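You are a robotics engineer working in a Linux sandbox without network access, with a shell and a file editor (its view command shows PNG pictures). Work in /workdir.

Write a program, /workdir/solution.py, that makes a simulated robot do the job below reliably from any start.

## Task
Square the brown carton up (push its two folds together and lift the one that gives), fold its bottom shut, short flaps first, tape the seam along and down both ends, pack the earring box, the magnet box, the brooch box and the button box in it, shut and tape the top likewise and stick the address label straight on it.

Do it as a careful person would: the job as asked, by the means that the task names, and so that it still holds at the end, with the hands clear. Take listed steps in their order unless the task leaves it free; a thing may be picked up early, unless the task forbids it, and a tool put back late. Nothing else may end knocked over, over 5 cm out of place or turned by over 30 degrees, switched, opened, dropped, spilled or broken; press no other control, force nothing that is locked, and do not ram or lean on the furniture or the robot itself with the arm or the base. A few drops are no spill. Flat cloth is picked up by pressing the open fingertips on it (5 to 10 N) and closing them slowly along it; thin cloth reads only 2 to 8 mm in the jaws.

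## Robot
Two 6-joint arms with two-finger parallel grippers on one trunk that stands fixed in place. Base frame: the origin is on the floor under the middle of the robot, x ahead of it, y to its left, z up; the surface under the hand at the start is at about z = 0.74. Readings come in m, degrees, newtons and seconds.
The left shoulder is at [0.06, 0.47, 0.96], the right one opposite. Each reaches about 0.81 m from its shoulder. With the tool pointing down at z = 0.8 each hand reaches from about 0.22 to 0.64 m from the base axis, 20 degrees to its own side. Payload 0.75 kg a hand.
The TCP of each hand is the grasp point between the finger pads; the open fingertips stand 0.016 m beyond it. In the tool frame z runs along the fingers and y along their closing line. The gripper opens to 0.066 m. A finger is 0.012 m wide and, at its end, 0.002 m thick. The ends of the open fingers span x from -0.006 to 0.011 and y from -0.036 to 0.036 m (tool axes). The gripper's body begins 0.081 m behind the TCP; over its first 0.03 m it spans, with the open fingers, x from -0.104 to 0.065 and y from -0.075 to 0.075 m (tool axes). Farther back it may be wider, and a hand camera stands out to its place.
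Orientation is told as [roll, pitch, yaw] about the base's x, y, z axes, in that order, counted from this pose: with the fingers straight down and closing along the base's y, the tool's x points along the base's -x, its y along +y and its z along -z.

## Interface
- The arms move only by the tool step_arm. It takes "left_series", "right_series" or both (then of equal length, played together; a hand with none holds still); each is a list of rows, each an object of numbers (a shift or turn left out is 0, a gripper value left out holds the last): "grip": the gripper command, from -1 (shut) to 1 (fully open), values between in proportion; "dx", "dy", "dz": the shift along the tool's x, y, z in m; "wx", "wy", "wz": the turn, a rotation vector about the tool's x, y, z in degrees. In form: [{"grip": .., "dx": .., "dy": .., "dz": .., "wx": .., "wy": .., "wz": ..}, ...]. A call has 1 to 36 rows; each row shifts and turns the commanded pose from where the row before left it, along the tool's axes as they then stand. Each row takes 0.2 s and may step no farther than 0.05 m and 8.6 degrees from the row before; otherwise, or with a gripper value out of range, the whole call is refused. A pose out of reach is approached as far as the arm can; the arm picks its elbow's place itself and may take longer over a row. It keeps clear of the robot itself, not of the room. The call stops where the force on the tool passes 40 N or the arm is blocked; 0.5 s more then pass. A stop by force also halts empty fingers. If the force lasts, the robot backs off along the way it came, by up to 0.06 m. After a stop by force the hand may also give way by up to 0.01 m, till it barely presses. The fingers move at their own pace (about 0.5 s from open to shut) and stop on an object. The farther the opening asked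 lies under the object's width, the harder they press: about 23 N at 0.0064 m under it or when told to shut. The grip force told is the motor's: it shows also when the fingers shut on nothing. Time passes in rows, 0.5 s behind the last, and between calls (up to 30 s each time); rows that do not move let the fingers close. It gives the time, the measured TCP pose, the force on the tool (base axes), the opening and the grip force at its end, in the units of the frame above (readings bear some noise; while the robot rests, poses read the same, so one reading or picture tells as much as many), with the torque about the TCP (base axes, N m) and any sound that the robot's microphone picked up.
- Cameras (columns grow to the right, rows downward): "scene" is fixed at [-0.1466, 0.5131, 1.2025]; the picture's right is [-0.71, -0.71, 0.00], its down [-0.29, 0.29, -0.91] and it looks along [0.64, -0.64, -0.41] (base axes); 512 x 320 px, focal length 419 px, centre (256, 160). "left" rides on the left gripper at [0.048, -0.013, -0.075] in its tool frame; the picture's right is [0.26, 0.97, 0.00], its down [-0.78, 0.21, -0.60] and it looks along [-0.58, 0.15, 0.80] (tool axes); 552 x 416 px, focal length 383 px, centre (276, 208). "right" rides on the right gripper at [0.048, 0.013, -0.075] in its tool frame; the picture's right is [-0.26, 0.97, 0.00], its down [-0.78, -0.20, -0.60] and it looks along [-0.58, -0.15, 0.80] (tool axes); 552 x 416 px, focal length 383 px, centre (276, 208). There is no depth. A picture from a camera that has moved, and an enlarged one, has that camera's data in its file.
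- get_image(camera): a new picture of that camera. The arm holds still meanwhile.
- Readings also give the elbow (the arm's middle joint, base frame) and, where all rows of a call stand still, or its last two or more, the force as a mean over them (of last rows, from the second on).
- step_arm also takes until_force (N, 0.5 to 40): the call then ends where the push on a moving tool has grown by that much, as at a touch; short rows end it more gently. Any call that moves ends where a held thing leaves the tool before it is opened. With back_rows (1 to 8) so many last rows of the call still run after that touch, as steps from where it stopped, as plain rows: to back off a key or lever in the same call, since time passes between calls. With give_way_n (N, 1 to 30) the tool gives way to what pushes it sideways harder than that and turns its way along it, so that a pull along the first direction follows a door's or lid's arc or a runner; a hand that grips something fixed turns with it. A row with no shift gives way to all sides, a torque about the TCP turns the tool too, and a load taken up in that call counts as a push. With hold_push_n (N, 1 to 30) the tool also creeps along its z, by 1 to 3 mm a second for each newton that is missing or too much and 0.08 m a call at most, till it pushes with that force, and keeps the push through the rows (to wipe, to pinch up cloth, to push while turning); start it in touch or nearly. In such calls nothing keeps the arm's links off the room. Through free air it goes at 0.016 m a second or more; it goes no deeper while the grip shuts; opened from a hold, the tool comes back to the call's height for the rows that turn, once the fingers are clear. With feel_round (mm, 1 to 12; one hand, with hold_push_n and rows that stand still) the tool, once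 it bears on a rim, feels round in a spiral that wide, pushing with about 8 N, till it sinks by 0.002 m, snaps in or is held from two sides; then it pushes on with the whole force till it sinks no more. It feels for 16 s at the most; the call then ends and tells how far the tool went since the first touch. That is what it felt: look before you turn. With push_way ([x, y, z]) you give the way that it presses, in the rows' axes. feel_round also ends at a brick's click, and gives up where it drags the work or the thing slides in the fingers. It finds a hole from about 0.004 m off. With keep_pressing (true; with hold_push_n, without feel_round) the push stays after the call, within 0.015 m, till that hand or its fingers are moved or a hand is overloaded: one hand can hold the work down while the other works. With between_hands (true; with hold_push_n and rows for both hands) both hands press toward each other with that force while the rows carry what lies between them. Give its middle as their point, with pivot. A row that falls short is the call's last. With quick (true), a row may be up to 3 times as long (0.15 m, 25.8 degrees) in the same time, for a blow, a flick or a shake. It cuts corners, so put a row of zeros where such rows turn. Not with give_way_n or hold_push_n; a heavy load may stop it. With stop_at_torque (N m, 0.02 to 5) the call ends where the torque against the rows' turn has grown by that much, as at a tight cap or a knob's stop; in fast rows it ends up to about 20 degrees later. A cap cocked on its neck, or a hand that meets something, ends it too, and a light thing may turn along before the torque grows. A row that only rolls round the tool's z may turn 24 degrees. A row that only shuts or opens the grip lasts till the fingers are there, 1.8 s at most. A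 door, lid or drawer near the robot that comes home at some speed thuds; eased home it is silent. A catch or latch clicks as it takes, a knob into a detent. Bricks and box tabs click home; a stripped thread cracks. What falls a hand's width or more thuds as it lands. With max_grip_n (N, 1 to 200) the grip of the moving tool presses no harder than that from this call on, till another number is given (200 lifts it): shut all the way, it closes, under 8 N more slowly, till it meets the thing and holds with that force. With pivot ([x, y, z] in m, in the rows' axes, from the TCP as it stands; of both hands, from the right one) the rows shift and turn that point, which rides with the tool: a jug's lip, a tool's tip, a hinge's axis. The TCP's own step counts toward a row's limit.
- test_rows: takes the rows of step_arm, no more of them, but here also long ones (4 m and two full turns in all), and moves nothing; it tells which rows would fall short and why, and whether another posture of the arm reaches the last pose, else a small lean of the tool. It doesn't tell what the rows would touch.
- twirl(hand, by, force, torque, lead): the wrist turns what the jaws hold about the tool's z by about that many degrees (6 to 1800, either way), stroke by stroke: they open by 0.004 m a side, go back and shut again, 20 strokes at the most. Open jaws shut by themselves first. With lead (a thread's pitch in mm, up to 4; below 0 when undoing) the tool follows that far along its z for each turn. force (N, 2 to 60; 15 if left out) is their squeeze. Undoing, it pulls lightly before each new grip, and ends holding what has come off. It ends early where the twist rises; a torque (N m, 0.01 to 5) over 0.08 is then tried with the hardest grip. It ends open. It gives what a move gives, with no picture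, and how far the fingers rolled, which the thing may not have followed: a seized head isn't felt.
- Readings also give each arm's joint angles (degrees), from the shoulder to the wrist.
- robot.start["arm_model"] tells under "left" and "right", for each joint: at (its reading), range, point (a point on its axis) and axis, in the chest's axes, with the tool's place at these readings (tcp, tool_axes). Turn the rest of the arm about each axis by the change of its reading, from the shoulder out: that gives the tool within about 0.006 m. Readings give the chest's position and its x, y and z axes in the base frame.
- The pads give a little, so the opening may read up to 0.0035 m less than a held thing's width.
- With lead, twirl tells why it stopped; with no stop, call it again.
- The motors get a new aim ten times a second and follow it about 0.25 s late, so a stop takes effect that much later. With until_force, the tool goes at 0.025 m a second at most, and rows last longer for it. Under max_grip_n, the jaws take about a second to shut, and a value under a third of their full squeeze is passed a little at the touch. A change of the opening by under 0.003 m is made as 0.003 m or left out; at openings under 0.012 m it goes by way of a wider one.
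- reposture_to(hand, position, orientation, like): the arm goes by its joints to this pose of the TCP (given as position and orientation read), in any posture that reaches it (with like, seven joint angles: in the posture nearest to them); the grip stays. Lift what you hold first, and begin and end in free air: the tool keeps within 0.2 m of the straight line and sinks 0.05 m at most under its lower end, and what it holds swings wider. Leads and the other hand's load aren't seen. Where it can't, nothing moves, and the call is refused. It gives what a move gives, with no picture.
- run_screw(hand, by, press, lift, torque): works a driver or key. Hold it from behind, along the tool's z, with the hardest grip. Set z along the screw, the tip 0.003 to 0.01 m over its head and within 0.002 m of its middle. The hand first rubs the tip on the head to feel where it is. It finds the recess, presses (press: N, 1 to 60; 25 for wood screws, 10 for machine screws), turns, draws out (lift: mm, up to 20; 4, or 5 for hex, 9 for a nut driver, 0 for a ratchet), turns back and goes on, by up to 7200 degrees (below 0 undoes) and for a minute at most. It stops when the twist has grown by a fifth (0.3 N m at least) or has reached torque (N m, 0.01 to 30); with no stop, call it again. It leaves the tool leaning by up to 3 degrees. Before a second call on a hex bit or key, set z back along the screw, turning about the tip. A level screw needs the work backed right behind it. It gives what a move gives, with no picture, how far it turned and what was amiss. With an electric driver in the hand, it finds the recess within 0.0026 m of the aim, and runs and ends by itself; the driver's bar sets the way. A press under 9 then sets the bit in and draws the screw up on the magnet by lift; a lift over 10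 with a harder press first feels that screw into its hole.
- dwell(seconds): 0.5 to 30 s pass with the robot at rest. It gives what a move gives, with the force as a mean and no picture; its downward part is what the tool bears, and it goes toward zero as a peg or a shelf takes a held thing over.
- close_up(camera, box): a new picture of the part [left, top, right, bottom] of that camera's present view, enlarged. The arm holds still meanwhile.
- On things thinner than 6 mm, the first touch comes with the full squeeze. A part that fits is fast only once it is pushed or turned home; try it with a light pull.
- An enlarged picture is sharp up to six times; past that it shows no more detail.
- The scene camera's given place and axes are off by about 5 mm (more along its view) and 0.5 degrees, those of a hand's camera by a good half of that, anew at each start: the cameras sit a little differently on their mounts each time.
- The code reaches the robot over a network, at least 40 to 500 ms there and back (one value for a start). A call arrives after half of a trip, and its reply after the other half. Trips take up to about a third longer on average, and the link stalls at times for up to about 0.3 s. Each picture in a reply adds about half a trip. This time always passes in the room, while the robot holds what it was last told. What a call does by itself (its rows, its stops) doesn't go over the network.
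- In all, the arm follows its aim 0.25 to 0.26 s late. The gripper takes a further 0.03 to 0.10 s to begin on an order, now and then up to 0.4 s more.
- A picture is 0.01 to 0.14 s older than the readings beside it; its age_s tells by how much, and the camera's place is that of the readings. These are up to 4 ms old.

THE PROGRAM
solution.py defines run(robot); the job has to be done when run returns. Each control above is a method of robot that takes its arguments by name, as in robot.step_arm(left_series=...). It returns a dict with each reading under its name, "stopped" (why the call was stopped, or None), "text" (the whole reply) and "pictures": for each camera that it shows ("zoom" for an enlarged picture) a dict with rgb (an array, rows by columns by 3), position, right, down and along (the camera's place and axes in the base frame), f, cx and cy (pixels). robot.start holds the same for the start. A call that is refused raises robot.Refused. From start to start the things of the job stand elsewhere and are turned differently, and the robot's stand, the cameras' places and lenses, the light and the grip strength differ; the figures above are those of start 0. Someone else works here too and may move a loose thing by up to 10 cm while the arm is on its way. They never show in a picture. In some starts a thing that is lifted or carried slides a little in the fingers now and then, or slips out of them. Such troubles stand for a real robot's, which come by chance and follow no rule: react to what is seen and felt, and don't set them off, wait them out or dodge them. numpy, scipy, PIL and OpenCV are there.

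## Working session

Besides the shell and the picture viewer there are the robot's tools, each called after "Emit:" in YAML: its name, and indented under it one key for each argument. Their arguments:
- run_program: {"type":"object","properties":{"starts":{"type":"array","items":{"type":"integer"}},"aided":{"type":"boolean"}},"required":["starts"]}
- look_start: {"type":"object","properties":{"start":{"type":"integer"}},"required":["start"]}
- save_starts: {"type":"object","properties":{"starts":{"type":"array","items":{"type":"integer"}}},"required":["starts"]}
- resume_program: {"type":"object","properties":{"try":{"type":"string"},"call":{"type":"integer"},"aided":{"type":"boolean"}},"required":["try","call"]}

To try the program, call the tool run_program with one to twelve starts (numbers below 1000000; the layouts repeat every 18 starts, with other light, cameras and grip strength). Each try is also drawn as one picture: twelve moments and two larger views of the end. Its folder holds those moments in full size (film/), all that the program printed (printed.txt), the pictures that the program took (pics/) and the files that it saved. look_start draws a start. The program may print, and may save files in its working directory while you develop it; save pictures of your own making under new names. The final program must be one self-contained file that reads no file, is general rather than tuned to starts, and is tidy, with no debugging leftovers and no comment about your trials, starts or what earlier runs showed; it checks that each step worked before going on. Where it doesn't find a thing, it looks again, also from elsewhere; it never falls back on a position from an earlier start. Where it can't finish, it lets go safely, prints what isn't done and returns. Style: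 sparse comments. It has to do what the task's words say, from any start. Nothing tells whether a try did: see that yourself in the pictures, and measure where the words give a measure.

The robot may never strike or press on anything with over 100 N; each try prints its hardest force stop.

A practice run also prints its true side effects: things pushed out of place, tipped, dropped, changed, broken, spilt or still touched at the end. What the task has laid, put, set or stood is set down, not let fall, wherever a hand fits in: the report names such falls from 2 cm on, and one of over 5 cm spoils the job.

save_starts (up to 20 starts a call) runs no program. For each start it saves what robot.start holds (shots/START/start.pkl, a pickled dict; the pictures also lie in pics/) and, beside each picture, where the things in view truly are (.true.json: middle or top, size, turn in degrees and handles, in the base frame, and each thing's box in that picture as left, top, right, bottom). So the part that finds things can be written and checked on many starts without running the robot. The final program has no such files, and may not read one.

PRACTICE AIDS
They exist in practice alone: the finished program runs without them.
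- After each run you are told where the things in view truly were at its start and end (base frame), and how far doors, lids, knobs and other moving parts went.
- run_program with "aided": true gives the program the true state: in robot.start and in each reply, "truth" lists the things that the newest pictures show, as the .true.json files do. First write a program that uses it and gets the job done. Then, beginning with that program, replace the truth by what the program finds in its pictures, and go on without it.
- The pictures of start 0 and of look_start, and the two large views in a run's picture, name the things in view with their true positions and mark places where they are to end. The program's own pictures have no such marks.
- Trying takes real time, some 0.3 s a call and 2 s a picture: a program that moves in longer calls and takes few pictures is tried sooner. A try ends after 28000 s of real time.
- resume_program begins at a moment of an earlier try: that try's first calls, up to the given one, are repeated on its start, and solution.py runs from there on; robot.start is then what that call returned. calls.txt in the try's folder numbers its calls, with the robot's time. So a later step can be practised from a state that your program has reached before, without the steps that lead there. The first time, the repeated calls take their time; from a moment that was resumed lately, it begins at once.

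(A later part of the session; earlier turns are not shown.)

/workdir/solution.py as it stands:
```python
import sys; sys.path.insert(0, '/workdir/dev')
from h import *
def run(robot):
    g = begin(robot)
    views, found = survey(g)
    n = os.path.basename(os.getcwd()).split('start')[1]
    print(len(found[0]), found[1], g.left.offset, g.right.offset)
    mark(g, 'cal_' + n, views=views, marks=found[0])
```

```bash
cd /workdir; cat src/10_core.py src/12_robot.py
```

```text
"""Erects a flat carton, tapes its bottom, packs four boxes, tapes its top and labels it."""
import copy
from itertools import product

import cv2
import numpy as np
from scipy import ndimage, sparse
from scipy.optimize import least_squares
from scipy.sparse.linalg import spsolve
from scipy.spatial.transform import Rotation

X, Y, Z = np.eye(3)
TABLE = 0.74
HANDS = ('left', 'right')
DOWN = np.diag([-1.0, 1.0, -1.0])


class Trouble(Exception):
    pass


def vec(*v):
    return np.array(v, float)


def unit(v):
    return np.asarray(v, float) / np.linalg.norm(v)


def norm(v):
    return float(np.linalg.norm(v))


def wrap(deg, period=360.0):
    return (deg + period / 2) % period - period / 2


def turn(rv):
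    """Rotation matrix of a rotation vector in degrees."""
    return cv2.Rodrigues(np.radians(np.asarray(rv, float)))[0]


def spin(axis, degrees):
    """Rotation matrices about a coordinate axis, for one angle or many."""
    a, i, j = np.radians(degrees), (axis + 1) % 3, (axis + 2) % 3
    R = np.zeros(np.shape(a) + (3, 3))
    R[..., axis, axis] = 1
    R[..., i, i] = R[..., j, j] = np.cos(a)
    R[..., j, i] = np.sin(a)
    R[..., i, j] = -R[..., j, i]
    return R


def rotvec(R):
    return Rotation.from_matrix(R).as_rotvec(degrees=True)


def rpy(roll, pitch, yaw):
    return turn(Z * yaw) @ turn(Y * pitch) @ turn(X * roll) @ DOWN


def heading(v):
    return float(np.degrees(np.arctan2(v[1], v[0])))


def axes(z, y):
    """Tool axes with the fingers along z, closing along y."""
    z = unit(z)
    y = unit(np.asarray(y, float) - z * np.dot(y, z))
    return np.stack([np.cross(y, z), y, z], 1)


class Pose:
    def __init__(self, p, R=None):
        self.p = np.array(p, float)
        self.R = np.eye(3) if R is None else np.array(R, float)

    def __matmul__(self, other):
        if isinstance(other, Pose):
            return Pose(self.p + self.R @ other.p, self.R @ other.R)
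        return np.asarray(other) @ self.R.T + self.p

    def __add__(self, shift):
        return Pose(self.p + shift, self.R)

    def __sub__(self, shift):
        return Pose(self.p - shift, self.R)

    @property
    def inv(self):
        return Pose(-self.R.T @ self.p, self.R.T)

    def about(self, point, rv):
        R = turn(rv)
        return Pose(point + R @ (self.p - point), R @ self.R)

    def toward(self, other, share):
        return Pose(self.p + (other.p - self.p) * share, self.R @ turn(rotvec(self.R.T @ other.R) * share))

    def apart(self, other):
        return norm(other.p - self.p), norm(rotvec(self.R.T @ other.R))


class Block:
    """A cuboid between two corners of a frame: obstacle, occluder and part of a model."""

    def __init__(self, frame, low, high):
        low, high = np.minimum(low, high), np.maximum(low, high)
        self.pose, self.half = frame @ Pose((low + high) / 2), (high - low) / 2

    def points(self, spacing):
        ticks = [np.linspace(-h, h, int(2 * h / spacing) + 2) if 2 * h > spacing / 3 else [0.0] for h in self.half]
        return self.pose @ np.stack(np.meshgrid(*ticks), -1).reshape(-1, 3)

    def spheres(self):
        """Rows of centre and radius that roughly fill the block."""
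        radius = max(self.half.min(), 0.012)
        ticks = [np.linspace(radius - h, h - radius, int(h / radius) + 1) if h > radius else [0.0] for h in self.half]
        centres = self.pose @ np.stack(np.meshgrid(*ticks), -1).reshape(-1, 3)
        return np.c_[centres, np.full(len(centres), radius * 1.15)]


class Solid:
    def __init__(self, blocks):
        self.p = np.array([b.pose.p for b in blocks]).reshape(-1, 1, 3)
        self.R = np.array([b.pose.R for b in blocks]).reshape(-1, 3, 3)
        self.half = np.array([b.half for b in blocks]).reshape(-1, 1, 3)

    def distance(self, points):
        d = np.abs((points - self.p) @ self.R) - self.half
        return (np.linalg.norm(np.maximum(d, 0), axis=2) + np.minimum(d.max(2), 0)).min(0, initial=9.0)

    def depth(self, eye, rays):
        """How many of its lengths each ray runs before it meets the solid."""
        start, step = (eye - self.p) @ self.R, rays @ self.R + 1e-12
        a, b = (-self.half - start) / step, (self.half - start) / step
        enter, leave = np.minimum(a, b).max(2), np.maximum(a, b).min(2)
        return np.where((enter <= leave) & (enter > 0), enter, np.inf).min(0, initial=np.inf)


class Camera:
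    """A picture and the place it was taken from."""

    def __init__(self, picture):
        self.rgb = np.ascontiguousarray(picture['rgb'])
        R = np.stack([picture[k] for k in ('right', 'down', 'along')], 1)
        self.pose = Pose(picture['position'], Rotation.from_matrix(R).as_matrix())
        self.f = float(picture['f'])
        self.centre = vec(picture['cx'], picture['cy']) - 0.5
        self.size = vec(self.rgb.shape[1], self.rgb.shape[0])
        self.clear = np.ones(self.rgb.shape[:2], bool)

    def project(self, points):
        d = (np.asarray(points) - self.pose.p) @ self.pose.R
        return self.centre + self.f * d[..., :2] / np.maximum(d[..., 2:], 1e-3)

    def rays(self, pixels):
        d = (np.asarray(pixels, float) - self.centre) / self.f
        return np.concatenate([d, np.ones_like(d[..., :1])], -1) @ self.pose.R.T

    def hide(self, points):
        """Masks the hull of points that belong to the robot."""
        near = points[(points - self.pose.p) @ self.pose.R[:, 2] > 0.008]
        if len(near) > 2:
            hull = cv2.convexHull(np.clip(self.project(near), -2e4, 2e4).astype(np.int32))
            self.clear &= cv2.fillConvexPoly(np.zeros(self.clear.shape, np.uint8), hull, 1) == 0

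    def sample(self, image, pixels):
        flat = np.clip(pixels, -9, 9999).astype(np.float32).reshape(-1, 2)
        rows = np.resize(flat, (len(flat) // 4096 + 1, min(max(len(flat), 1), 4096), 2))
        values = cv2.remap(image, rows, None, cv2.INTER_LINEAR).reshape((-1,) + image.shape[2:])
        return values[:len(flat)].reshape(pixels.shape[:-1] + image.shape[2:])

    def hit(self, pixels, level, normal=Z):
        r = self.rays(pixels)
        return self.pose.p + r * ((level - self.pose.p @ normal) / (r @ normal))[..., None]


# ---------------------------------------------------------------- the robot

class Arm:
    """Kinematics and shape of one arm, its calibration and the state of its command."""
    UPPER, FORE, HAND, CRANK = 0.3059, 0.3, 0.2, 11.31
    LOW = vec(-170, -100, 6, -170, -101, -171)
    HIGH = vec(170, 67, 174, 170, 122, 171)
    FRICTION = vec(0.13, 0.82, 0.36, 0.13, 0.16, 0.2)
    SAG = vec(0, 1.55, 2.0, 10.0, 4.5, 0)
    GIVE = vec(0.3, 0.23, 0.23, 0.6, 0.4, 3.0)
    SWEEP = np.radians([0.6, 0.6, 0.45, 0.25, 0.3, 0.15])
    FINGER = np.array([[0.003, 0.002, 0.010, 0.007], [0.002, 0.005, -0.005, 0.011],
                       [-0.001, 0.009, -0.025, 0.016], [-0.005, 0.013, -0.05, 0.022]])
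    PALM = np.array([[x, y, -0.081, 0.014] for x in (-0.019, 0.009) for y in np.linspace(-0.064, 0.064, 6)]
                    + [[-0.082, 0, -0.115, 0.031], [-0.045, 0, -0.135, 0.022]])

    def __init__(self, name, model):
        self.name = name
        self.side = 1 if name == 'left' else -1
        self.shoulder = vec(*model['point'][1]) + vec(0, 0, 0.96)
        self.signs = vec(-self.side, 1, 1, -self.side, 1, -self.side)
        self.offset = np.zeros(6)
        self.mount = Pose(np.zeros(3))
        self.bias = np.zeros(6)
        self.drift = np.zeros(6)
        self.command = self.goal = self.q = self.read = self.read_q = self.force = None
        self.gap = 0.066
        self.load, self.held = None, np.zeros((0, 4))
        self.weight, self.centre_of_mass = 0.0, np.zeros(3)

    def chain(self, q):
        """Tool pose, joint axes and a point on each axis, for one posture or many."""
        q = np.transpose(q)
        R = spin(2, q[0])
        elbow = self.shoulder + self.UPPER * (R @ spin(1, q[1] + self.CRANK))[..., 2]
        fore = R @ spin(1, q[1] + q[2] - 90)
        wrist = elbow + self.FORE * fore[..., 0]
        rolled = fore @ spin(0, q[3])
        bent = rolled @ spin(1, q[4])
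        tool = bent @ spin(0, q[5]) @ spin(1, 90)
        base = self.shoulder + 0 * elbow
        directions = np.array([R[..., 2], R[..., 1], R[..., 1], fore[..., 0], rolled[..., 1], bent[..., 0]])
        return Pose(wrist + self.HAND * tool[..., 2], tool), directions, np.array([base, base, elbow, wrist, wrist, wrist])

    def forward(self, q):
        return self.chain(q)[0]

    def inverse(self, pose, near):
        w = pose.p - self.HAND * pose.R[:, 2] - self.shoulder
        a, b = self.UPPER, self.FORE
        d = np.clip(norm(w), 0.05, a + b - 1e-6)
        lift = np.degrees(np.arctan2(w[2], np.hypot(w[0], w[1])) + np.arccos((a * a + d * d - b * b) / (2 * a * d)))
        slope = lift - 180 + np.degrees(np.arccos((a * a + b * b - d * d) / (2 * a * b)))
        q = vec(heading(w), 90 - lift - self.CRANK, lift + self.CRANK - slope, 0, 0, 0)
        M = spin(1, slope) @ spin(2, -q[0]) @ pose.R @ spin(1, -90)
        wrist = np.degrees([np.arctan2(M[1, 0], -M[2, 0]), np.arccos(np.clip(M[0, 0], -1, 1)), np.arctan2(M[0, 1], M[0, 2])])
        options = [near[3:] + wrap(v - near[3:]) for v in (wrist, vec(wrist[0] + 180, -wrist[1], wrist[2] + 180))]
        q[3:] = min(options, key=lambda v: norm(v - near[3:]))
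        return q

    def postures(self, pose):
        q = self.inverse(pose, vec(0, 0, 0, 0, 90, 0))
        return [np.r_[q[:3], wrap(w)] for w in (q[3:], vec(q[3] + 180, -q[4], q[5] + 180))]

    def track(self, poses, q, step=0.025, twist=8.0):
        """Joint angles along straight lines through the poses, beginning at q."""
        qs = [q]
        for a, b in zip(poses, poses[1:]):
            shift, angle = a.apart(b)
            n = int(max(shift / step, angle / twist)) + 1
            for k in range(1, n + 1):
                qs.append(self.inverse(a.toward(b, k / n), qs[-1]))
        return np.array(qs)

    def margin(self, q):
        """Degrees left before a joint limit or the stretched elbow."""
        q = np.atleast_2d(q)
        r = q - self.offset
        return float(min((r - self.LOW).min(), (self.HIGH - r).min(), q[:, 2].min() - self.CRANK - 12))

    def body(self, q, gap=None):
        """Spheres that cover the arm: 4 upper arm, 6 forearm, 2 wrist, then the hand and what it holds."""
        tool, _, joints = self.chain(q)
        finger = self.FINGER + [0, (self.gap if gap is None else gap) / 2, 0, 0]
        hand = np.vstack([[[0, 0, -0.16, 0.034], [0, 0, -0.122, 0.034], [0.049, -0.013 * self.side, -0.088, 0.021]],
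                          self.PALM, finger, finger * [1, -1, 1, 1], self.held])
        centres = np.concatenate([np.linspace(joints[1], joints[2], 7, axis=-2)[..., 3:, :],
                                  np.linspace(joints[2], joints[3], 7, axis=-2)[..., 1:, :],
                                  tool.p[..., None, :] + hand[:, :3] @ np.swapaxes(tool.R, -1, -2)], -2)
        return centres, np.r_[[0.042] * 4, [0.036] * 6, hand[:, 3]]

    def hulls(self, q):
        """Convex pieces of the arm, for masking pictures."""
        tool = self.forward(q)
        for s in (1, -1):
            yield tool @ np.array([[x, s * (self.gap / 2 + y), 0.0175 - d] for d in np.linspace(0, 0.09, 19)
                                   for x in (-0.0045 - 0.42 * d, 0.0105 + 0.17 * d) for y in (-0.0012, 0.004 + 0.42 * d)])
        ball = Rotation.create_group('O').apply(unit([1, 2, 3])) * 1.3
        centres, radii = self.body(q)
        for group in (np.s_[:4], np.s_[3:10], np.s_[9:12], np.s_[13:25], np.s_[25:27], np.s_[11:13]):
            yield (centres[group, None] + radii[group, None, None] * ball).reshape(-1, 3)

    def bearing(self, pose, force, at=None):
        """The aim with which the soft joints, standing at pose, push with that force."""
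        q = self.inverse(pose, self.q)
        tool, directions, points = self.chain(q)
        torque = (directions * np.cross((pose.p if at is None else at) - points, force)).sum(1)
        return pose @ tool.inv @ self.forward(q + self.GIVE * torque)

    def motor_aim(self, q, drift):
        """The pose to command so that the sagging, sticking joints arrive at q."""
        tool, directions, points = self.chain(q)
        lever = lambda j, p: np.cross(p - points[j], -Z) @ directions[j]
        hand = tool.p - 0.11 * tool.R[:, 2]
        load = vec(0, 0.4 * lever(1, points[2]) + 0.6 * lever(1, points[3]), 0.4 * lever(2, points[3]), 0, 0, 0)
        load += [0.7 * lever(j, hand) for j in range(6)]
        carried = self.weight * vec(*[lever(j, tool @ self.centre_of_mass) for j in range(6)])
        return self.forward(q - self.offset - self.SAG * load - self.GIVE * carried + self.FRICTION * drift + self.bias)

    def take(self, reading):
        self.read = Pose(reading[self.name + '_position'], rpy(*reading[self.name + '_orientation']))
        near = np.delete(reading[self.name + '_joint angles'], 2) * self.signs
        self.read_q = self.inverse(self.read, near)
        self.gap = reading[self.name + '_finger_gap']
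        self.force = vec(*reading[self.name + '_force'])

    @property
    def now(self):
        return self.forward(self.read_q + self.offset)

    def rebase(self):
        self.q = self.read_q + self.offset
        self.goal = self.forward(self.q)

    def true_camera(self, pose, read_q):
        return self.forward(read_q + self.offset) @ self.forward(read_q).inv @ pose @ self.mount


class Rig:
    """Both arms and the cameras, in calibrated coordinates."""

    def __init__(self, robot):
        self.robot = robot
        self.arms = {h: Arm(h, robot.start['arm_model'][h]) for h in HANDS}
        self.left, self.right = self.arms['left'], self.arms['right']
        self.scene = Camera(robot.start['pictures']['scene'])
        self.take(robot.start)
        for arm in self.arms.values():
            arm.rebase()
            arm.command = arm.read

    def take(self, reading):
        self.reading = reading
        for arm in self.arms.values():
            arm.take(reading)

    def call(self, name, **arguments):
        reply = getattr(self.robot, name)(**arguments)
        if 'left_position' in reply:
            self.take(reply)
        return reply

    def look(self, name, box=None):
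        if box is None:
            view = Camera(self.call('get_image', camera=name)['pictures'][name])
        else:
            view = Camera(self.call('close_up', camera=name, box=[int(b) for b in box])['pictures']['zoom'])
        view.name, view.told = name, view.pose
        if name == 'scene':
            view.pose = self.scene.pose
        else:
            arm = self.arms[name]
            view.read_q = arm.read_q
            view.pose = arm.true_camera(view.told, view.read_q)
        for arm in self.arms.values():
            for k, hull in enumerate(arm.hulls(arm.read_q + arm.offset)):
                if k < 2 or arm.name != name:
                    view.hide(hull)
        return view

    def reposture(self, hand, q):
        """Goes by the joints, which also pins the commanded pose down."""
        arm = self.arms[hand]
        arm.drift = np.sign(q - arm.q)
        aim = arm.motor_aim(q, arm.drift)
        angles = Rotation.from_matrix(aim.R @ DOWN).as_euler('xyz', degrees=True)
        self.call('reposture_to', hand=hand, position=aim.p.tolist(), orientation=angles.tolist(),
                  like=np.insert((q - arm.offset) * arm.signs, 2, 0).tolist())
        arm.command, arm.q, arm.goal = aim, q.copy(), arm.forward(q)

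    def move(self, left=None, right=None, step=0.03, twist=7.0, **options):
        """Straight lines through the given poses; True unless the robot stopped short."""
        ways = {h: w if isinstance(w, list) else [w] for h, w in zip(HANDS, (left, right)) if w is not None}
        tracks = {h: [] for h in ways}
        at = {h: self.arms[h].goal for h in ways}
        q = {h: self.arms[h].q for h in ways}
        for leg in zip(*ways.values()):
            spans = np.array([at[h].apart(to) for h, to in zip(ways, leg)]).max(0)
            n = max(1, int(np.ceil(max(spans[0] / step, spans[1] / twist) - 1e-6)))
            for h, to in zip(ways, leg):
                for k in range(1, n + 1):
                    q[h] = self.arms[h].inverse(at[h].toward(to, k / n), q[h])
                    tracks[h].append(q[h])
                at[h] = to
        return self.play(tracks, **options)

    def swing(self, left=None, right=None, pace=6.5, **options):
        """Straight lines in joint space to the given joint angles."""
        ends = {h: q for h, q in zip(HANDS, (left, right)) if q is not None}
        n = max(1, int(np.ceil(max(np.abs(q - self.arms[h].q).max() for h, q in ends.items()) / pace)))
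        return self.play({h: list(np.linspace(self.arms[h].q, q, n + 1)[1:]) for h, q in ends.items()}, **options)

    def play(self, tracks, grip=None, rest=0, **options):
        grips = grip if isinstance(grip, dict) else {h: grip for h in tracks}
        steps = {}
        for h, track in tracks.items():
            arm = self.arms[h]
            q, drift, steps[h] = arm.q, arm.drift, []
            for to in track + track[-1:] * rest:
                if arm.margin(to) < min(-2.0, arm.margin(q) - 0.01):
                    raise Trouble(f'a place is out of reach of the {h} arm')
                drift = np.clip(drift + (to - q) / 0.12, -1, 1)
                steps[h].append((to, drift, arm.motor_aim(to, drift)))
                q = to
        rows = {h: [] for h in tracks}
        last = {h: self.arms[h].command for h in tracks}
        for group in zip(*steps.values()):
            spans = np.array([last[h].apart(s[2]) for h, s in zip(tracks, group)]).max(0)
            n = max(1, int(np.ceil(max(spans[0] / 0.048, spans[1] / 8.4))))
            for h, (q, drift, aim) in zip(tracks, group):
                rows[h] += [(q, drift, last[h].toward(aim, k / n)) for k in range(1, n + 1)]
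                last[h] = aim
        for first in range(0, len(next(iter(rows.values()))), 36):
            series = {}
            for h in tracks:
                arm, series[h + '_series'] = self.arms[h], []
                for q, drift, aim in rows[h][first:first + 36]:
                    d = arm.command.inv @ aim
                    row = dict(zip(('dx', 'dy', 'dz', 'wx', 'wy', 'wz'), np.r_[d.p, rotvec(d.R)].tolist()))
                    if grips.get(h) is not None:
                        row['grip'] = float(grips[h])
                    series[h + '_series'].append(row)
                    arm.command, arm.q, arm.drift = aim, q, drift
                arm.goal = arm.forward(arm.q)
            reply = self.call('step_arm', **series, **options)
            if 'out of reach' in reply['text']:
                raise Trouble('a place is out of reach')
            if reply['stopped']:
                for h in tracks:
                    arm = self.arms[h]
                    arm.command = arm.read
                    arm.rebase()
                return False
        return True

    def grip(self, hand, gap, rest=1, **options):
        value = np.clip(gap / 0.033 - 1, -1, 1)
        self.play({hand: [self.arms[hand].q]}, grip=value, rest=rest, **options)
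        return self.arms[hand].gap

    def settle(self, *hands, within=0.0015, tries=3):
        """Takes up what the joints still lack of the goal; for free air."""
        for _ in range(tries):
            late = [h for h in hands if self.arms[h].now.apart(self.arms[h].goal)[0] > within
                    or self.arms[h].now.apart(self.arms[h].goal)[1] > within * 500]
            if not late:
                break
            for h in late:
                arm = self.arms[h]
                error = np.clip(arm.q - arm.read_q - arm.offset, -2, 2)
                back = (error * arm.drift < 0) & (np.abs(error) > 0.15)
                arm.bias = np.clip(arm.bias + np.where(error * arm.drift > 0, 0.9, 0.6 * back) * error, -3, 3)
                arm.drift = np.where(back | (error * arm.drift > 0), np.sign(error), arm.drift)
            self.play({h: [self.arms[h].q] for h in late})
```

```bash
cd /workdir; cat src/13_things.py src/14_plan.py
```

```text
# ---------------------------------------------------------------- the things

def flat(x, y, yaw, z=TABLE):
    return Pose((x, y, z), spin(2, yaw))


class Thing:
    """A rigid thing made of cuboids, each given as (low corner, high corner)."""

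    def __init__(self, pose, parts):
        self.pose, self.parts, self.angles = pose, parts, np.zeros(0)

    def blocks(self):
        return [Block(self.pose, low, high) for low, high in self.parts]

    def at(self, pose):
        twin = copy.copy(self)
        twin.pose, twin.angles = pose, self.angles.copy()
        return twin

    @property
    def yaw(self):
        return heading(self.pose.R[:, 0])


class Carton(Thing):
    """The frame has x along the long walls and z toward the bottom; flap angles count inward from straight on."""
    LONG, WIDE, BOARD, FLAP = 0.21, 0.15, 0.0035, 0.076
    HINGE = 0.048, 0.044
    END, SIDE, LID = LONG / 2 + BOARD, WIDE / 2 + BOARD, HINGE[0] + BOARD

    def __init__(self, pose, shear=2.0):
        self.pose, self.angles = pose, np.r_[shear, np.zeros(8)]

    @property
    def shear(self):
        return self.angles[0]

    @property
    def roll(self):
        return int(wrap(90 * round(heading(self.pose.R[2, [2, 1]]) / 90)))

    @property
    def upper(self):
        """The angles of the upper flaps, long and short by turns."""
        return self.angles[1:5] if self.pose.R[2, 2] > 0 else self.angles[5:]

    @property
    def middle(self):
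        return Pose(self.pose @ self.corners().mean(0), self.pose.R)

    @property
    def lid(self):
        """Frame on the upper face as it is when shut, x along the seam."""
        return Pose(self.middle.p + self.LID * Z, spin(2, self.yaw))

    def folded(self, first, angle):
        twin = self.at(self.pose)
        twin.upper[first::2] = angle
        return twin

    def resting(self, x, y, yaw, roll):
        twin = self.at(Pose(0 * Z, spin(2, yaw) @ spin(0, roll)))
        low = min(b.points(1.0)[:, 2].min() for b in twin.blocks())
        return twin.at(twin.pose + np.r_[vec(x, y) - twin.middle.p[:2], TABLE - low])

    def corners(self):
        """Hinge lines counter-clockwise; the first wall is the one that lay on the table."""
        a, b = vec(-self.LONG, -self.WIDE, 0) / 2, vec(self.LONG, -self.WIDE, 0) / 2
        rise = self.WIDE * spin(2, self.shear)[:, 0]
        return np.array([a, b, b + rise, a + rise])

    def blocks(self):
        blocks, corners = [], self.corners()
        for k in range(4):
            a, b = corners[[k, (k + 1) % 4]]
            wall = self.pose @ Pose((a + b) / 2, spin(2, heading(b - a)))
            half, high = norm(b - a) / 2, self.HINGE[k % 2]
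            blocks.append(Block(wall, (-half, -self.BOARD, -high), (half, 0, high)))
            for end, angle in zip((1, -1), self.angles[1 + k::4]):
                blocks.append(Block(wall @ Pose(end * high * Z, spin(0, -end * angle)),
                                    (self.BOARD - half, -self.BOARD, 0), (half - self.BOARD, 0, end * self.FLAP)))
        return blocks


BOXES = {'earring box': (0.052, 0.052, 0.026), 'magnet box': (0.075, 0.05, 0.03),
         'brooch box': (0.062, 0.05, 0.024), 'button box': (0.08, 0.045, 0.028)}
GUN = [((-0.153, -0.027, -0.013), (-0.033, -0.006, 0.013)), ((-0.02, -0.044, -0.025), (0.087, 0.062, 0.025)),
       ((0.085, -0.062, -0.029), (0.153, -0.015, 0.029))]
ROLLER, ROLLER_RADIUS = vec(0.1405, -0.0495, 0), 0.013
FEEDER = [((-0.06, -0.059, 0), (0.06, 0.059, 0.075)), ((-0.038, -0.083, 0.073), (0.038, 0.031, 0.076))]


def box(name, pose):
    length, width, height = BOXES[name]
    return Thing(pose, [((-length / 2, -width / 2, 0), (length / 2, width / 2, height))])


def leaflet(foot):
    return Thing(foot @ Pose(0 * Z, spin(1, 36)), [((0, -0.21, 0), (0.004, 0.21, 0.328))])


def fixtures(rig):
    origin = Pose(0 * Z)
    robot = [((-0.4, -0.7, 0), (0.19, 0.7, 0.84))] + [(a.shoulder - (0.07, 0.07, 0.2), a.shoulder + (0.06, 0.07, 0.04))
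                                                    for a in rig.arms.values()]
    beyond = [((0.8, -1, 0), (1.0, 1, 1.6)), ((0.24, 0.38, 0), (1.0, 1, 0.815)), ((0.58, 0.48, 0), (1.0, 1, 1.05))]
    return {'table': Thing(origin, [((0.19, -1, 0), (1.0, 1, TABLE))]), 'robot': Thing(origin, robot),
            'beyond': Thing(origin, beyond)}


# ---------------------------------------------------------------- planning

class Room:
    """What one arm has to keep clear of; only its fingers and their load may meet what it is to touch."""

    def __init__(self, rig, hand, touch=(), instead=None, alone=False):
        self.arm = rig.arms[hand]
        blocks = {name: thing.blocks() for name, thing in {**rig.things, **(instead or {})}.items() if thing}
        self.everything = Solid([b for group in blocks.values() for b in group])
        self.untouchable = Solid([b for name, group in blocks.items() if name not in touch for b in group])
        other = rig.arms[HANDS[1 - HANDS.index(hand)]]
        self.other = None if alone else other.body(other.q)

    def clearance(self, qs, gap=None):
        centres, radii = self.arm.body(np.atleast_2d(qs), gap)
        gaps = [solid.distance(centres[:, part].reshape(-1, 3)).reshape(len(centres), -1) - radii[part]
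                for solid, part in ((self.everything, np.s_[:27]), (self.untouchable, np.s_[27:]))]
        gaps.append(between((centres[:, :7], radii[:7]), (centres[:, 12:], radii[12:])))
        if self.other:
            gaps.append(between((centres, radii), self.other) - 0.01)
        return np.hstack(gaps).min(1)

    def rate(self, poses, gap=None):
        """The better wrist posture for a way through the poses, as (score, joint angles); below 0 it can't be done."""
        best = -9.0, None
        for q in self.arm.postures(poses[0]):
            if self.arm.margin(q) < 0:
                continue
            qs = self.arm.track(poses, q)
            slack = min(self.arm.margin(qs) / 12, (np.abs(qs[:, 4]).min() - 8) / 15, 1)
            if slack > max(best[0], 0) - 0.3:
                slack = min(slack, self.clearance(qs, gap).min() / 0.02)
                if slack > 0:
                    slack *= 1 - np.abs(q - self.arm.q).sum() / 4000
            if slack > best[0]:
                best = slack, qs
        return best

    def path(self, start, goal, margin, allowed=None):
        """Corners of a joint space path that keeps the margin, or nearly as much as its ends do."""
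        arm, rng = self.arm, np.random.default_rng(0)
        ends = np.array([start, goal])
        given = self.clearance(ends) - 0.002

        def free(a, b):
            qs = np.linspace(a, b, int(np.abs(b - a) @ arm.SWEEP / 0.015) + 2)
            need = np.minimum(margin, (given + 0.08 * (np.abs(qs[:, None] - ends) @ arm.SWEEP)).min(1))
            return (all((self.clearance(qs[k::4]) >= need[k::4]).all() for k in range(min(4, len(qs))))
                    and (allowed is None or allowed(arm.chain(qs)[0].R).all()))

        def trace(tree, k):
            return [] if k is None else trace(tree, tree[k][1]) + [tree[k][0]]

        def grow(tree, to, reach):
            k = int((np.abs(np.array([node[0] for node in tree]) - to) @ arm.SWEEP).argmin())
            share = min(1.0, reach / (np.abs(to - tree[k][0]) @ arm.SWEEP + 1e-9))
            q = tree[k][0] + (to - tree[k][0]) * share
            if free(tree[k][0], q):
                tree.append((q, k))
                return q

        if free(start, goal):
            return [start, goal]
        trees = [(start, None)], [(goal, None)]
        for attempt in range(3000):
            mine, theirs = trees[attempt % 2], trees[1 - attempt % 2]
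            spread = vec(15, 20, 20, 20, 20, 20) * rng.uniform(0.2, 1.5 + attempt / 300)
            to = start + (goal - start) * rng.integers(3) / 2 + rng.normal(size=6) * spread - vec(0, 10, 0, 0, 0, 0)
            q = grow(mine, np.clip(to, arm.LOW + vec(8, 60, 40, 8, 8, 8), arm.HIGH - 8), rng.choice([0.08, 0.25, 1.0]))
            if q is not None and grow(theirs, q, 9.0) is not None:
                corners = trace(trees[0], len(trees[0]) - 1) + trace(trees[1], len(trees[1]) - 1)[-2::-1]
                for _ in range(40):
                    i, j = sorted(rng.integers(len(corners) - 1, size=2))
                    a, b = (corners[k] + (corners[k + 1] - corners[k]) * rng.random() for k in (i, j))
                    if i < j and len(corners) - (j - i) < 6 and free(a, b):
                        corners[i + 1:j + 1] = a, b
                    k = rng.integers(len(corners))
                    if 0 < k < len(corners) - 1 and free(corners[k - 1], corners[k + 1]):
                        del corners[k]
                return corners


def between(a, b):
    """For each sphere of a, the gap to the nearest sphere of b."""
    return (np.linalg.norm(a[0][..., None, :] - b[0][..., None, :, :], axis=-1) - b[1]).min(-1) - a[1]


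class Mover(Rig):
    """Adds moves that keep clear of the known things."""

    def __init__(self, robot):
        super().__init__(robot)
        self.things = fixtures(self)

    def travel(self, hand, q, gap=None, pace=0.035, allowed=None):
        arm = self.arms[hand]
        for attempt in range(3):
            if gap is not None and gap < arm.gap - 0.003:
                self.grip(hand, gap)
            room = Room(self, hand)
            corners = room.path(arm.q, q, 0.025, allowed) or room.path(arm.q, q, 0.01, allowed)
            if corners is None:
                raise Trouble(f'no free way for the {hand} arm')
            arm.bias = np.zeros(6)
            if self.follow(hand, corners, pace):
                if gap is not None and gap > arm.gap + 0.003:
                    self.grip(hand, gap)
                return
        raise Trouble(f'the {hand} arm is blocked')

    def follow(self, hand, corners, pace):
        """Rows along a joint space path; past the straight wrist it goes by the joints."""
        arm, track = self.arms[hand], []
        for a, b in zip(corners, corners[1:]):
            tips = arm.body(np.linspace(a, b, 9))[0][:, 10:]
            length = np.linalg.norm(np.diff(tips, axis=0), axis=2).max(1).sum()
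            track += list(np.linspace(a, b, int(max(length / pace, np.abs(b - a).max() / (200 * pace))) + 2)[1:]) + [b]
        rows = []
        for k, q in enumerate(track):
            if min(abs(q[4]), abs((rows or [arm.q])[-1][4])) > 11:
                rows.append(q)
                continue
            if rows and not self.play({hand: rows}):
                return False
            rows = []
            if abs(q[4]) > 11 or k == len(track) - 1 or np.abs(q - arm.q).max() > 25 and abs(q[4]) > 4:
                self.reposture(hand, q)
        return not rows or self.play({hand: rows}, rest=1)

    def choose(self, way, options, gap=None, touch=(), instead=None, alone=False, enough=0.85):
        """The best of the options (cost, *choices), for which way gives each hand's poses; as (choices, joint tracks)."""
        rooms, best = {}, (0.0, None)
        for cost, *choices in sorted(options, key=lambda option: option[0]):
            if best[0] > enough - cost and best[1]:
                break
            score, tracks, ways = 1 - cost, {}, way(*choices)
            for hand, poses in (ways or {}).items():
                if hand not in rooms:
                    rooms[hand] = Room(self, hand, touch, instead, alone or len(ways) > 1)
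                slack, tracks[hand] = rooms[hand].rate(poses, gap)
                score = min(score, slack * (1 - cost))
                if score <= best[0]:
                    break
            if ways and score > best[0]:
                best = score, (choices, tracks)
        return best[1]

    def enter(self, way, options, what, gap=None, touch=(), instead=None, alone=True, **travel):
        """Goes to the first poses of the best option and gives its choices; alone lets an idle hand make room."""
        chosen = self.choose(way, options, gap, touch, instead, alone)
        if chosen is None:
            raise Trouble(f'no way to {what}')
        choices, tracks = chosen
        for hand, other in (HANDS, HANDS[::-1]):
            if alone and other in tracks:
                needed = tracks[other][:1] if hand in tracks else tracks[other]
                centres, radii = self.arms[other].body(needed)
                if between((centres, radii), self.arms[hand].body(self.arms[hand].q)).min() < 0.04:
                    self.withdraw(hand)
        for hand, qs in tracks.items():
            self.travel(hand, qs[0], gap, **travel)
        return choices

    def withdraw(self, hand):
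        arm = self.arms[hand]
        self.travel(hand, min(arm.postures(Pose((0.3, 0.36 * arm.side, 1.02), rpy(0, -25, 0))), key=lambda q: norm(q - arm.q)))
```

```bash
cd /workdir; cat src/40_job.py src/30_see.py; cat dev/t.py dev/build.py dev/dry dev/L dev/sv dev/su
```

```text
# ---------------------------------------------------------------- the job

TIP = vec(0.003, 0, 0.016)


def with_point(R, point, at):
    """The tool pose with axes R that puts its own point at the given place."""
    return Pose(at - R @ point, R)


class Job(Seer):
    @property
    def carton(self):
        return self.things['carton']

    def reach(self, name, way, options, what, gap=None, touch=(), instead=dict, **more):
        """Brings the hands to the start of the best way and looks again, till the thing is where it was planned for."""
        for attempt in range(4):
            choices = self.enter(way, options, what, gap, (name, *touch), instead(), **more)
            if self.observe(name) < 0.012:
                ways = way(*choices)
                self.move(**{h: poses[0] for h, poses in ways.items()}, rest=1)
                self.settle(*ways)
                return choices
        raise Trouble(f'the {name} does not stay in place')

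    def along(self, ways, part, **options):
        return self.move(**{h: poses[part] for h, poses in ways.items()}, **options)

    def room_for(self, thing, name):
        others = Solid([b for other, t in self.things.items() if other not in (name, 'table') for b in t.blocks()])
        return others.distance(np.vstack([b.points(0.03) for b in thing.blocks()])).min()

    # ------------------------------------------------------------ moving the carton

    def carry(self, places, roll):
        """Both hands clasp the end walls, and slide the carton or roll it by a quarter turn."""
        quarter, routes = roll - self.carton.roll, {}

        def route(place):
            carton = self.carton
            if (id(carton), place) not in routes:
                start = np.r_[carton.middle.p[:2], carton.yaw, carton.roll]
                stops = [carton.resting(*s) for s in np.linspace(start, (*place, roll), 9)]
                lift = 0.015 * Z if quarter else 0 * Z
                poses = [carton.middle] + [s.middle + lift for s in stops] + [stops[-1].middle - lift / 5]
                free = min(self.room_for(s, 'carton') for s in stops[2::2]) > 0.012
                routes[id(carton), place] = poses if free else None
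            return routes[id(carton), place]

        def way(place, slant, swing, offset):
            poses, ways = route(place), {}
            for hand, arm in self.arms.items() if poses else ():
                R = spin(0, swing - quarter / 2 - self.carton.roll) @ spin(1, arm.side * (slant - 90)) @ spin(2, 90 - 90 * arm.side) @ DOWN
                off, on = (with_point(R, TIP * [-1, 1, 1], vec(-arm.side * (Carton.END + out), 0, offset)) for out in (0.025, -0.007))
                ways[hand] = [poses[0] @ off] + [p @ on for p in poses] + [poses[-1] @ off]
            return ways

        offset = -0.022 if roll == -180 else 0.0
        grips = ([(abs(swing) / 150 + (slant - 10) / 60, slant, swing) for slant in (10, 16) for swing in (0, -15, 15)] if quarter
                 else [((58 - slant) / 150, slant, 0) for slant in (58, 48, 38)])
        options = [(cost + more, tuple(place), slant, swing, offset) for cost, *place in places for more, slant, swing in grips]
        choices = self.reach('carton', way, options, 'move the carton', 0.066, instead=lambda: {'carton': None})
        ways, before = way(*choices), self.carton
        if not ways:
            return
        self.along(ways, np.s_[1:2], step=0.008, rest=1)
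        self.along(ways, np.s_[2:-1], step=0.014, twist=4, rest=2)
        self.along(ways, np.s_[-1:], step=0.008, rest=1)
        self.things['carton'] = before.resting(*choices[0], roll)
        self.observe('carton', [before.resting(*choices[0], before.roll)])

    def bring(self, roll, places):
        """Carries the carton till it stands at one of the places (cost, x, y, yaw), rolled as asked."""
        for attempt in range(6):
            carton = self.carton
            if carton.roll == roll and any(norm(carton.middle.p[:2] - (x, y)) < 0.015 and abs(carton.yaw - yaw) < 5
                                           for cost, x, y, yaw in places if cost < 0.1 + attempt):
                return
            square_on = abs(carton.yaw + 90) < 30 or carton.roll == 90
            self.carry(places, carton.roll + int(np.clip(roll - carton.roll, -90, 90)) * square_on)
        raise Trouble('the carton cannot be brought into place')

    def bench(self, y=-0.03):
        return [(abs(dx) * 5 + abs(dy) * 3 + abs(turned) / 100, self.depth + dx, y + dy, turned - 88)
                for dx, dy, turned in product((0, -0.02, 0.02), (0, -0.025, 0.025), (0, 10))]

    # ------------------------------------------------------------ flaps

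    def short_flaps(self, most):
        def tip(arm, side, aside, angle, off):
            lid, a, lean = self.carton.lid, np.radians(angle), np.interp(angle, (90, 135, 170), (30, 15, -3))
            R = spin(1, -arm.side * lean) @ spin(0, 15 * side) @ spin(2, 90 * side) @ DOWN
            u = 0.1065 - 0.04 * np.sin(a) + off * np.cos(a)
            return lid @ with_point(R, TIP, vec(-arm.side * u, side * aside, 0.04 * np.cos(a) + off * np.sin(a) - 0.0045))

        def way(side, aside):
            first = min(self.carton.upper[1::2].min() - 10, 60)
            steps = [(first, 0.02)] + [(a, 0.004) for a in np.linspace(first, most, 14)] + [(a, 0.008) for a in np.linspace(most, 60, 8)]
            return {h: [tip(arm, side, aside, *step) for step in steps] for h, arm in self.arms.items()}

        options = [(abs(aside - 0.025) * 10, side, aside) for side in (1, -1) for aside in (0.025, 0.015)]
        ways = way(*self.reach('carton', way, options, 'fold the short flaps', 0.0,
                               instead=lambda: {'carton': self.carton.folded(1, most)}))
        self.along(ways, np.s_[1:15], step=0.012, rest=1)
        self.along(ways, np.s_[15:], step=0.015, rest=1)
        self.things['carton'] = self.carton.folded(1, most - 63)
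        self.observe('carton')

    def long_flaps(self, to):
        """Folds both long flaps down, or spreads them if the angle is below 0."""
        face = np.sign(to)

        def tip(arm, side, lean, apart, angle, off):
            a, off = np.radians(angle), face * off
            R = spin(1, -arm.side * lean) @ spin(2, 90 - 90 * arm.side) @ DOWN
            v = 0.0765 - 0.06 * np.sin(a) + (off + face * 0.006) * np.cos(a)
            return self.carton.lid @ with_point(R, vec(0.009, 0, 0.016), vec(-arm.side * apart, side * arm.side * v, 0.06 * np.cos(a) + off * np.sin(a)))

        def way(*choices):
            first = face * (face * self.carton.upper[::2]).min()
            steps = ([(first, 0.018)] + [(a, 0.004) for a in np.linspace(first, to, 10)] + [(to, -0.006)]
                     + [(a, 0.01) for a in np.linspace(to, to - face * 65, 4)])
            return {h: [tip(arm, *choices, *step) for step in steps] for h, arm in self.arms.items()}

        options = [(abs(lean - 42) / 60 + (apart - 0.04) * 10, side, lean, apart)
                   for side, lean, apart in product((1, -1), (42, 34, 50), (0.04, 0.055))]
        ways = way(*self.reach('carton', way, options, 'fold the long flaps', 0.0,
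                               instead=lambda: {'carton': self.carton.folded(0, to)}))
        self.along(ways, np.s_[1:12], step=0.01, rest=1)
        self.along(ways, np.s_[12:], step=0.012, rest=1)
        self.things['carton'] = self.carton.folded(0, to - face * 47)
        self.observe('carton')

    def shut(self):
        for most in (155, 163, 170):
            if self.carton.upper[::2].max() > 15:
                self.long_flaps(-60)
            self.bring(self.carton.roll, self.bench())
            self.short_flaps(most)
            if self.carton.upper[1::2].min() > 83:
                self.long_flaps(90)
                if self.carton.upper[::2].min() > 30:
                    return
        raise Trouble('the flaps do not fold')

    # ------------------------------------------------------------ boxes

    def take_box(self, name, tilts):
        arm, (length, width, height) = self.left, BOXES[name]

        def way(turned, tilt):
            pose = self.things[name].pose @ Pose(0.022 * Z, spin(2, turned) @ spin(1, -tilt) @ DOWN)
            return {'left': [pose + 0.06 * Z, pose]}

        options = [(abs(tilt - 22) / 150, turned, tilt) for turned in range(0, 360, 90 if length == width else 180) for tilt in tilts]
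        for attempt in range(4):
            above, on = way(*self.reach(name, way, options, f'pick the {name} up', 0.066, ['table', 'beyond']))['left']
            self.move(left=on, step=0.012, rest=1)
            if abs(self.grip('left', 0, rest=4, max_grip_n=14) - width) < 0.006:
                self.hold('left', name)
                self.move(left=above, step=0.015, rest=1)
                if self.holds('left', name):
                    return
            self.let_go('left', 0.066)
            self.move(left=above, step=0.015, rest=1)
            self.observe(name)
        raise Trouble(f'the {name} cannot be picked up')

    def hold(self, hand, name):
        arm, thing = self.arms[hand], self.things.pop(name)
        arm.load = name, thing.at(arm.now.inv @ thing.pose)
        arm.held = np.vstack([b.spheres() for b in arm.load[1].blocks()])

    def holds(self, hand, name):
        return self.arms[hand].gap > 0.01

    def let_go(self, hand, gap):
        arm = self.arms[hand]
        if arm.load:
            self.things[arm.load[0]] = arm.load[1].at(arm.now @ arm.load[1].pose)
        arm.load, arm.held, arm.weight = None, np.zeros((0, 4)), 0.0
        self.grip(hand, gap, rest=2)

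    def box_grip(self):
        """The left tool in the frame of the box it holds, that frame turned so that x runs across the jaws."""
        grip = self.left.load[1].pose.inv
        return Pose(0 * Z, spin(2, -90 * round((heading(grip.R[:, 1]) - 90) / 90))) @ grip

    def park(self, name):
        self.take_box(name, (22, 10, 0, 35, -15, 48, -30, 58, -45))

        def way(x, y, yaw):
            place = flat(x, y, yaw)
            if self.room_for(box(name, place), name) > 0.02:
                return {'left': [place @ self.box_grip() + Z * up for up in (0.06, -0.002)]}

        options = [((0.33 - y) * 4, x, y, yaw) for x in self.depth + np.arange(-0.09, 0.13, 0.03)
                   for y in (0.33, 0.3, 0.27, 0.24) for yaw in range(0, 360, 45)]
        above, on = way(*self.enter(way, options, f'put the {name} aside', touch=['table', 'beyond']))['left']
        self.settle('left')
        self.move(left=on, step=0.01, rest=2)
        self.let_go('left', 0.066)
        self.move(left=above, step=0.015, rest=1)
        self.observe(name)

    def pack(self, name, side, under):
        length, width, height = BOXES[name]
        self.take_box(name, (22, 27))

        def way():
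            floor = self.carton.lid - Z * (2 * Carton.LID - Carton.BOARD - under)
            place = floor @ Pose(Y * side * (Carton.WIDE / 2 - length / 2 - 0.003), spin(2, side * 90))
            inward = floor.R[:, 1] * -side
            return {'left': [place @ self.box_grip() + inward * a + Z * up for a, up in
                             ((0.012, 0.15 - under), (0.012, 0.1 - under), (0.006, 0.07 - under), (0, 0.03), (0, -0.002))]}

        self.reach('carton', way, [(0,)], f'pack the {name}', touch=[*BOXES, 'table'])
        poses = way()['left']
        self.move(left=poses[1:], step=0.01, rest=2)
        self.let_go('left', width + 0.008)
        self.move(left=[poses[-1] + 0.03 * Z] + poses[-3::-1], step=0.015, rest=1)
        self.observe(name)


class Seer(Mover):
    pass
"""truth helpers"""
from h import *
WALLS = ['brown carton', 'right wall', 'back wall', 'left wall']; SIDES = ['front', 'right', 'back', 'left']
def true_carton(T, guess, n=None):
    T = {k: t for k, t in T.items() if n is None or t['n'] >= n}
    c = guess.at(guess.pose); pts = []
    for k in range(4):
        if WALLS[k] in T:
            pts.append((3 * k, T[WALLS[k]]['centre']))
            if k: c.angles[0] = 180 - T[WALLS[k]]['now'] if k == 2 else T[WALLS[k]]['now']
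        for e, end in enumerate(('bottom', 'top')):
            t = T.get(f'{SIDES[k]} {end} flap')
            if t: pts.append((3 * k + 1 + e, t['centre'])); c.angles[1 + k + 4 * e] = t['now']
    if len(pts) < 3: return None
    L = c.at(Pose(0 * Z)).blocks(); A = np.array([L[i].pose.p for i, _ in pts]); B = np.array([p for _, p in pts])
    def res(x): return np.r_[((Pose(x[:3], turn(x[3:]) @ guess.pose.R) @ A) - B).ravel(), x[3:] * 1e-6]
    r = least_squares(res, np.r_[guess.pose.p, 0, 0, 0], x_scale=[0.01] * 3 + [3] * 3); x = r.x
    c.pose = Pose(x[:3], turn(x[3:]) @ guess.pose.R); c.miss = np.abs(r.fun).max()
    return c
def true_thing(g, name, n=None):
    T = g.truth
    if name == 'carton': return true_carton(T, g.things.get('carton') or Carton(Pose((0.4, -0.1, 0.8), spin(2, -90) @ spin(0, 90))), n)
    t = T.get({'gun': 'red tape gun', 'feeder': 'address label', 'leaflet': 'carton leaflet'}.get(name, name))
    if not t or (n is not None and t['n'] < n): return None
    P = tpose(t)
    if name in BOXES: return box(name, P - Z * BOXES[name][2] / 2)
    if name == 'gun': return Thing(P, GUN)
    if name == 'feeder': return Thing(flat(*(P @ vec(0, 0.026, 0))[:2], t['yaw']), FEEDER)
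    if name == 'leaflet': return leaflet(flat(*(P @ vec(0, -0.097, 0))[:2], t['yaw'] + 90))
def world(g, flat_carton=True):
    g.things = fixtures(g)
    for name in [*BOXES, 'gun', 'feeder', 'leaflet'] + ['carton'] * flat_carton:
        t = true_thing(g, name)
        if t: g.things[name] = t
        else: print('no truth for', name)
    foot = g.things['leaflet'].pose
    g.depth = float(np.clip((foot @ vec(0, -0.13 - foot.p[1], 0))[0] - 0.19, 0.385, 0.44))
def describe(c):
    if isinstance(c, Carton): return f'{np.round(c.middle.p, 3)} yaw {c.yaw:.1f} roll {heading(c.pose.R[2, [2, 1]]):.0f} ang {np.round(c.angles).astype(int)}'
    return f'{np.round(c.pose.p, 3)} yaw {c.yaw:.1f}'
def observe(g, name, others=()):
    if DRY: return 0.0
    old = g.things[name]; n = g.n + 1
    zoom_at(g, old.middle.p if name == 'carton' else old.pose.p, 0.17); g.look('left'); g.look('right')
    new = true_thing(g, name, n)
    if new is None: print('   unseen', name); return 0.0
    if name in BOXES:
        per = 90 if name[0] == 'e' else 180; new.pose = flat(*new.pose.p[:2], old.yaw + wrap(new.yaw - old.yaw, per), new.pose.p[2])
    d = np.abs(np.vstack([b.points(1) for b in new.blocks()[::3]]) - np.vstack([b.points(1) for b in old.blocks()[::3]])).max()
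    print(f'   #{g.n} {name} {describe(new)} moved {d * 1000:.0f}' + (f" tilt {g.truth[name]['tilt']}" if name in BOXES else ''))
    g.things[name] = new
    return d
if not hasattr(Seer, 'observe') or os.environ.get('TRUTH') or DRY: Seer.observe = observe
if DRY:
    _grip = Rig.grip
    def grip(g, hand, gap, **k):
        _grip(g, hand, gap, **k); a = g.arms[hand]
        if gap == 0:
            for name, t in g.things.items():
                if name in BOXES and norm(t.pose.p - a.now.p) < 0.04: gap = BOXES[name][1]
                if name == 'gun' and norm(t.pose.p - a.now.p) < 0.08: gap = 0.0218
        a.gap = gap; return gap
    Rig.grip = grip
import glob,sys
src=''.join(open(f).read() for f in sorted(glob.glob('/workdir/src/*.py')))
open('/workdir/dev/m.py','w').write(src)
if len(sys.argv)>1: open('/workdir/solution.py','w').write(src)
#!/bin/bash
cd /workdir/tmp; DRY=${1:-1} python3 -B -c "
import runpy; runpy.run_path('/workdir/solution.py')['run'](None); print('dry ok')" 2>&1 | tail -${2:-25} | cut -c1-220
#!/bin/bash
# last run dir
ls -d /workdir/runs/* | sort -t/ -k4 -n | tail -${1:-1} | head -1
#!/usr/bin/env python3
# sv [-r run] [-c cols] [-s scale] [n ...]   sheet of saved views (default last 6)
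import sys; sys.path.insert(0,'/workdir/dev')
from h import *
a=sys.argv[1:];o={'-r':None,'-c':3,'-s':0.9}
while a and a[0] in o: o[a[0]]=a[1];a=a[2:]
V=views(o['-r']);ks=sorted(V)
sel=ks[int(a[0]):] if a and a[0][0]=='-' else ([int(x) for x in a] or ks[-6:])
print(ks[-30:]);sheet([V[k] for k in sel],int(o['-c']),float(o['-s']))
#!/usr/bin/env python3
import sys; sys.path.insert(0,'/workdir/dev')
from x import *
a=sys.argv[1:];o={'-r':None,'-c':3,'-s':0.9}
while a and a[0] in o: o[a[0]]=a[1];a=a[2:]
V=views(o['-r']);ks=sorted(V)
sel=ks[int(a[0]):] if a and a[0][0]=='-' else ([int(x) for x in a] or ks[-6:])
print(ks[-30:]);sheet([cv2.convertScaleAbs(upright(V[k]),alpha=1.2) for k in sel],int(o['-c']),float(o['-s']),labels=[str(k) for k in sel])
```

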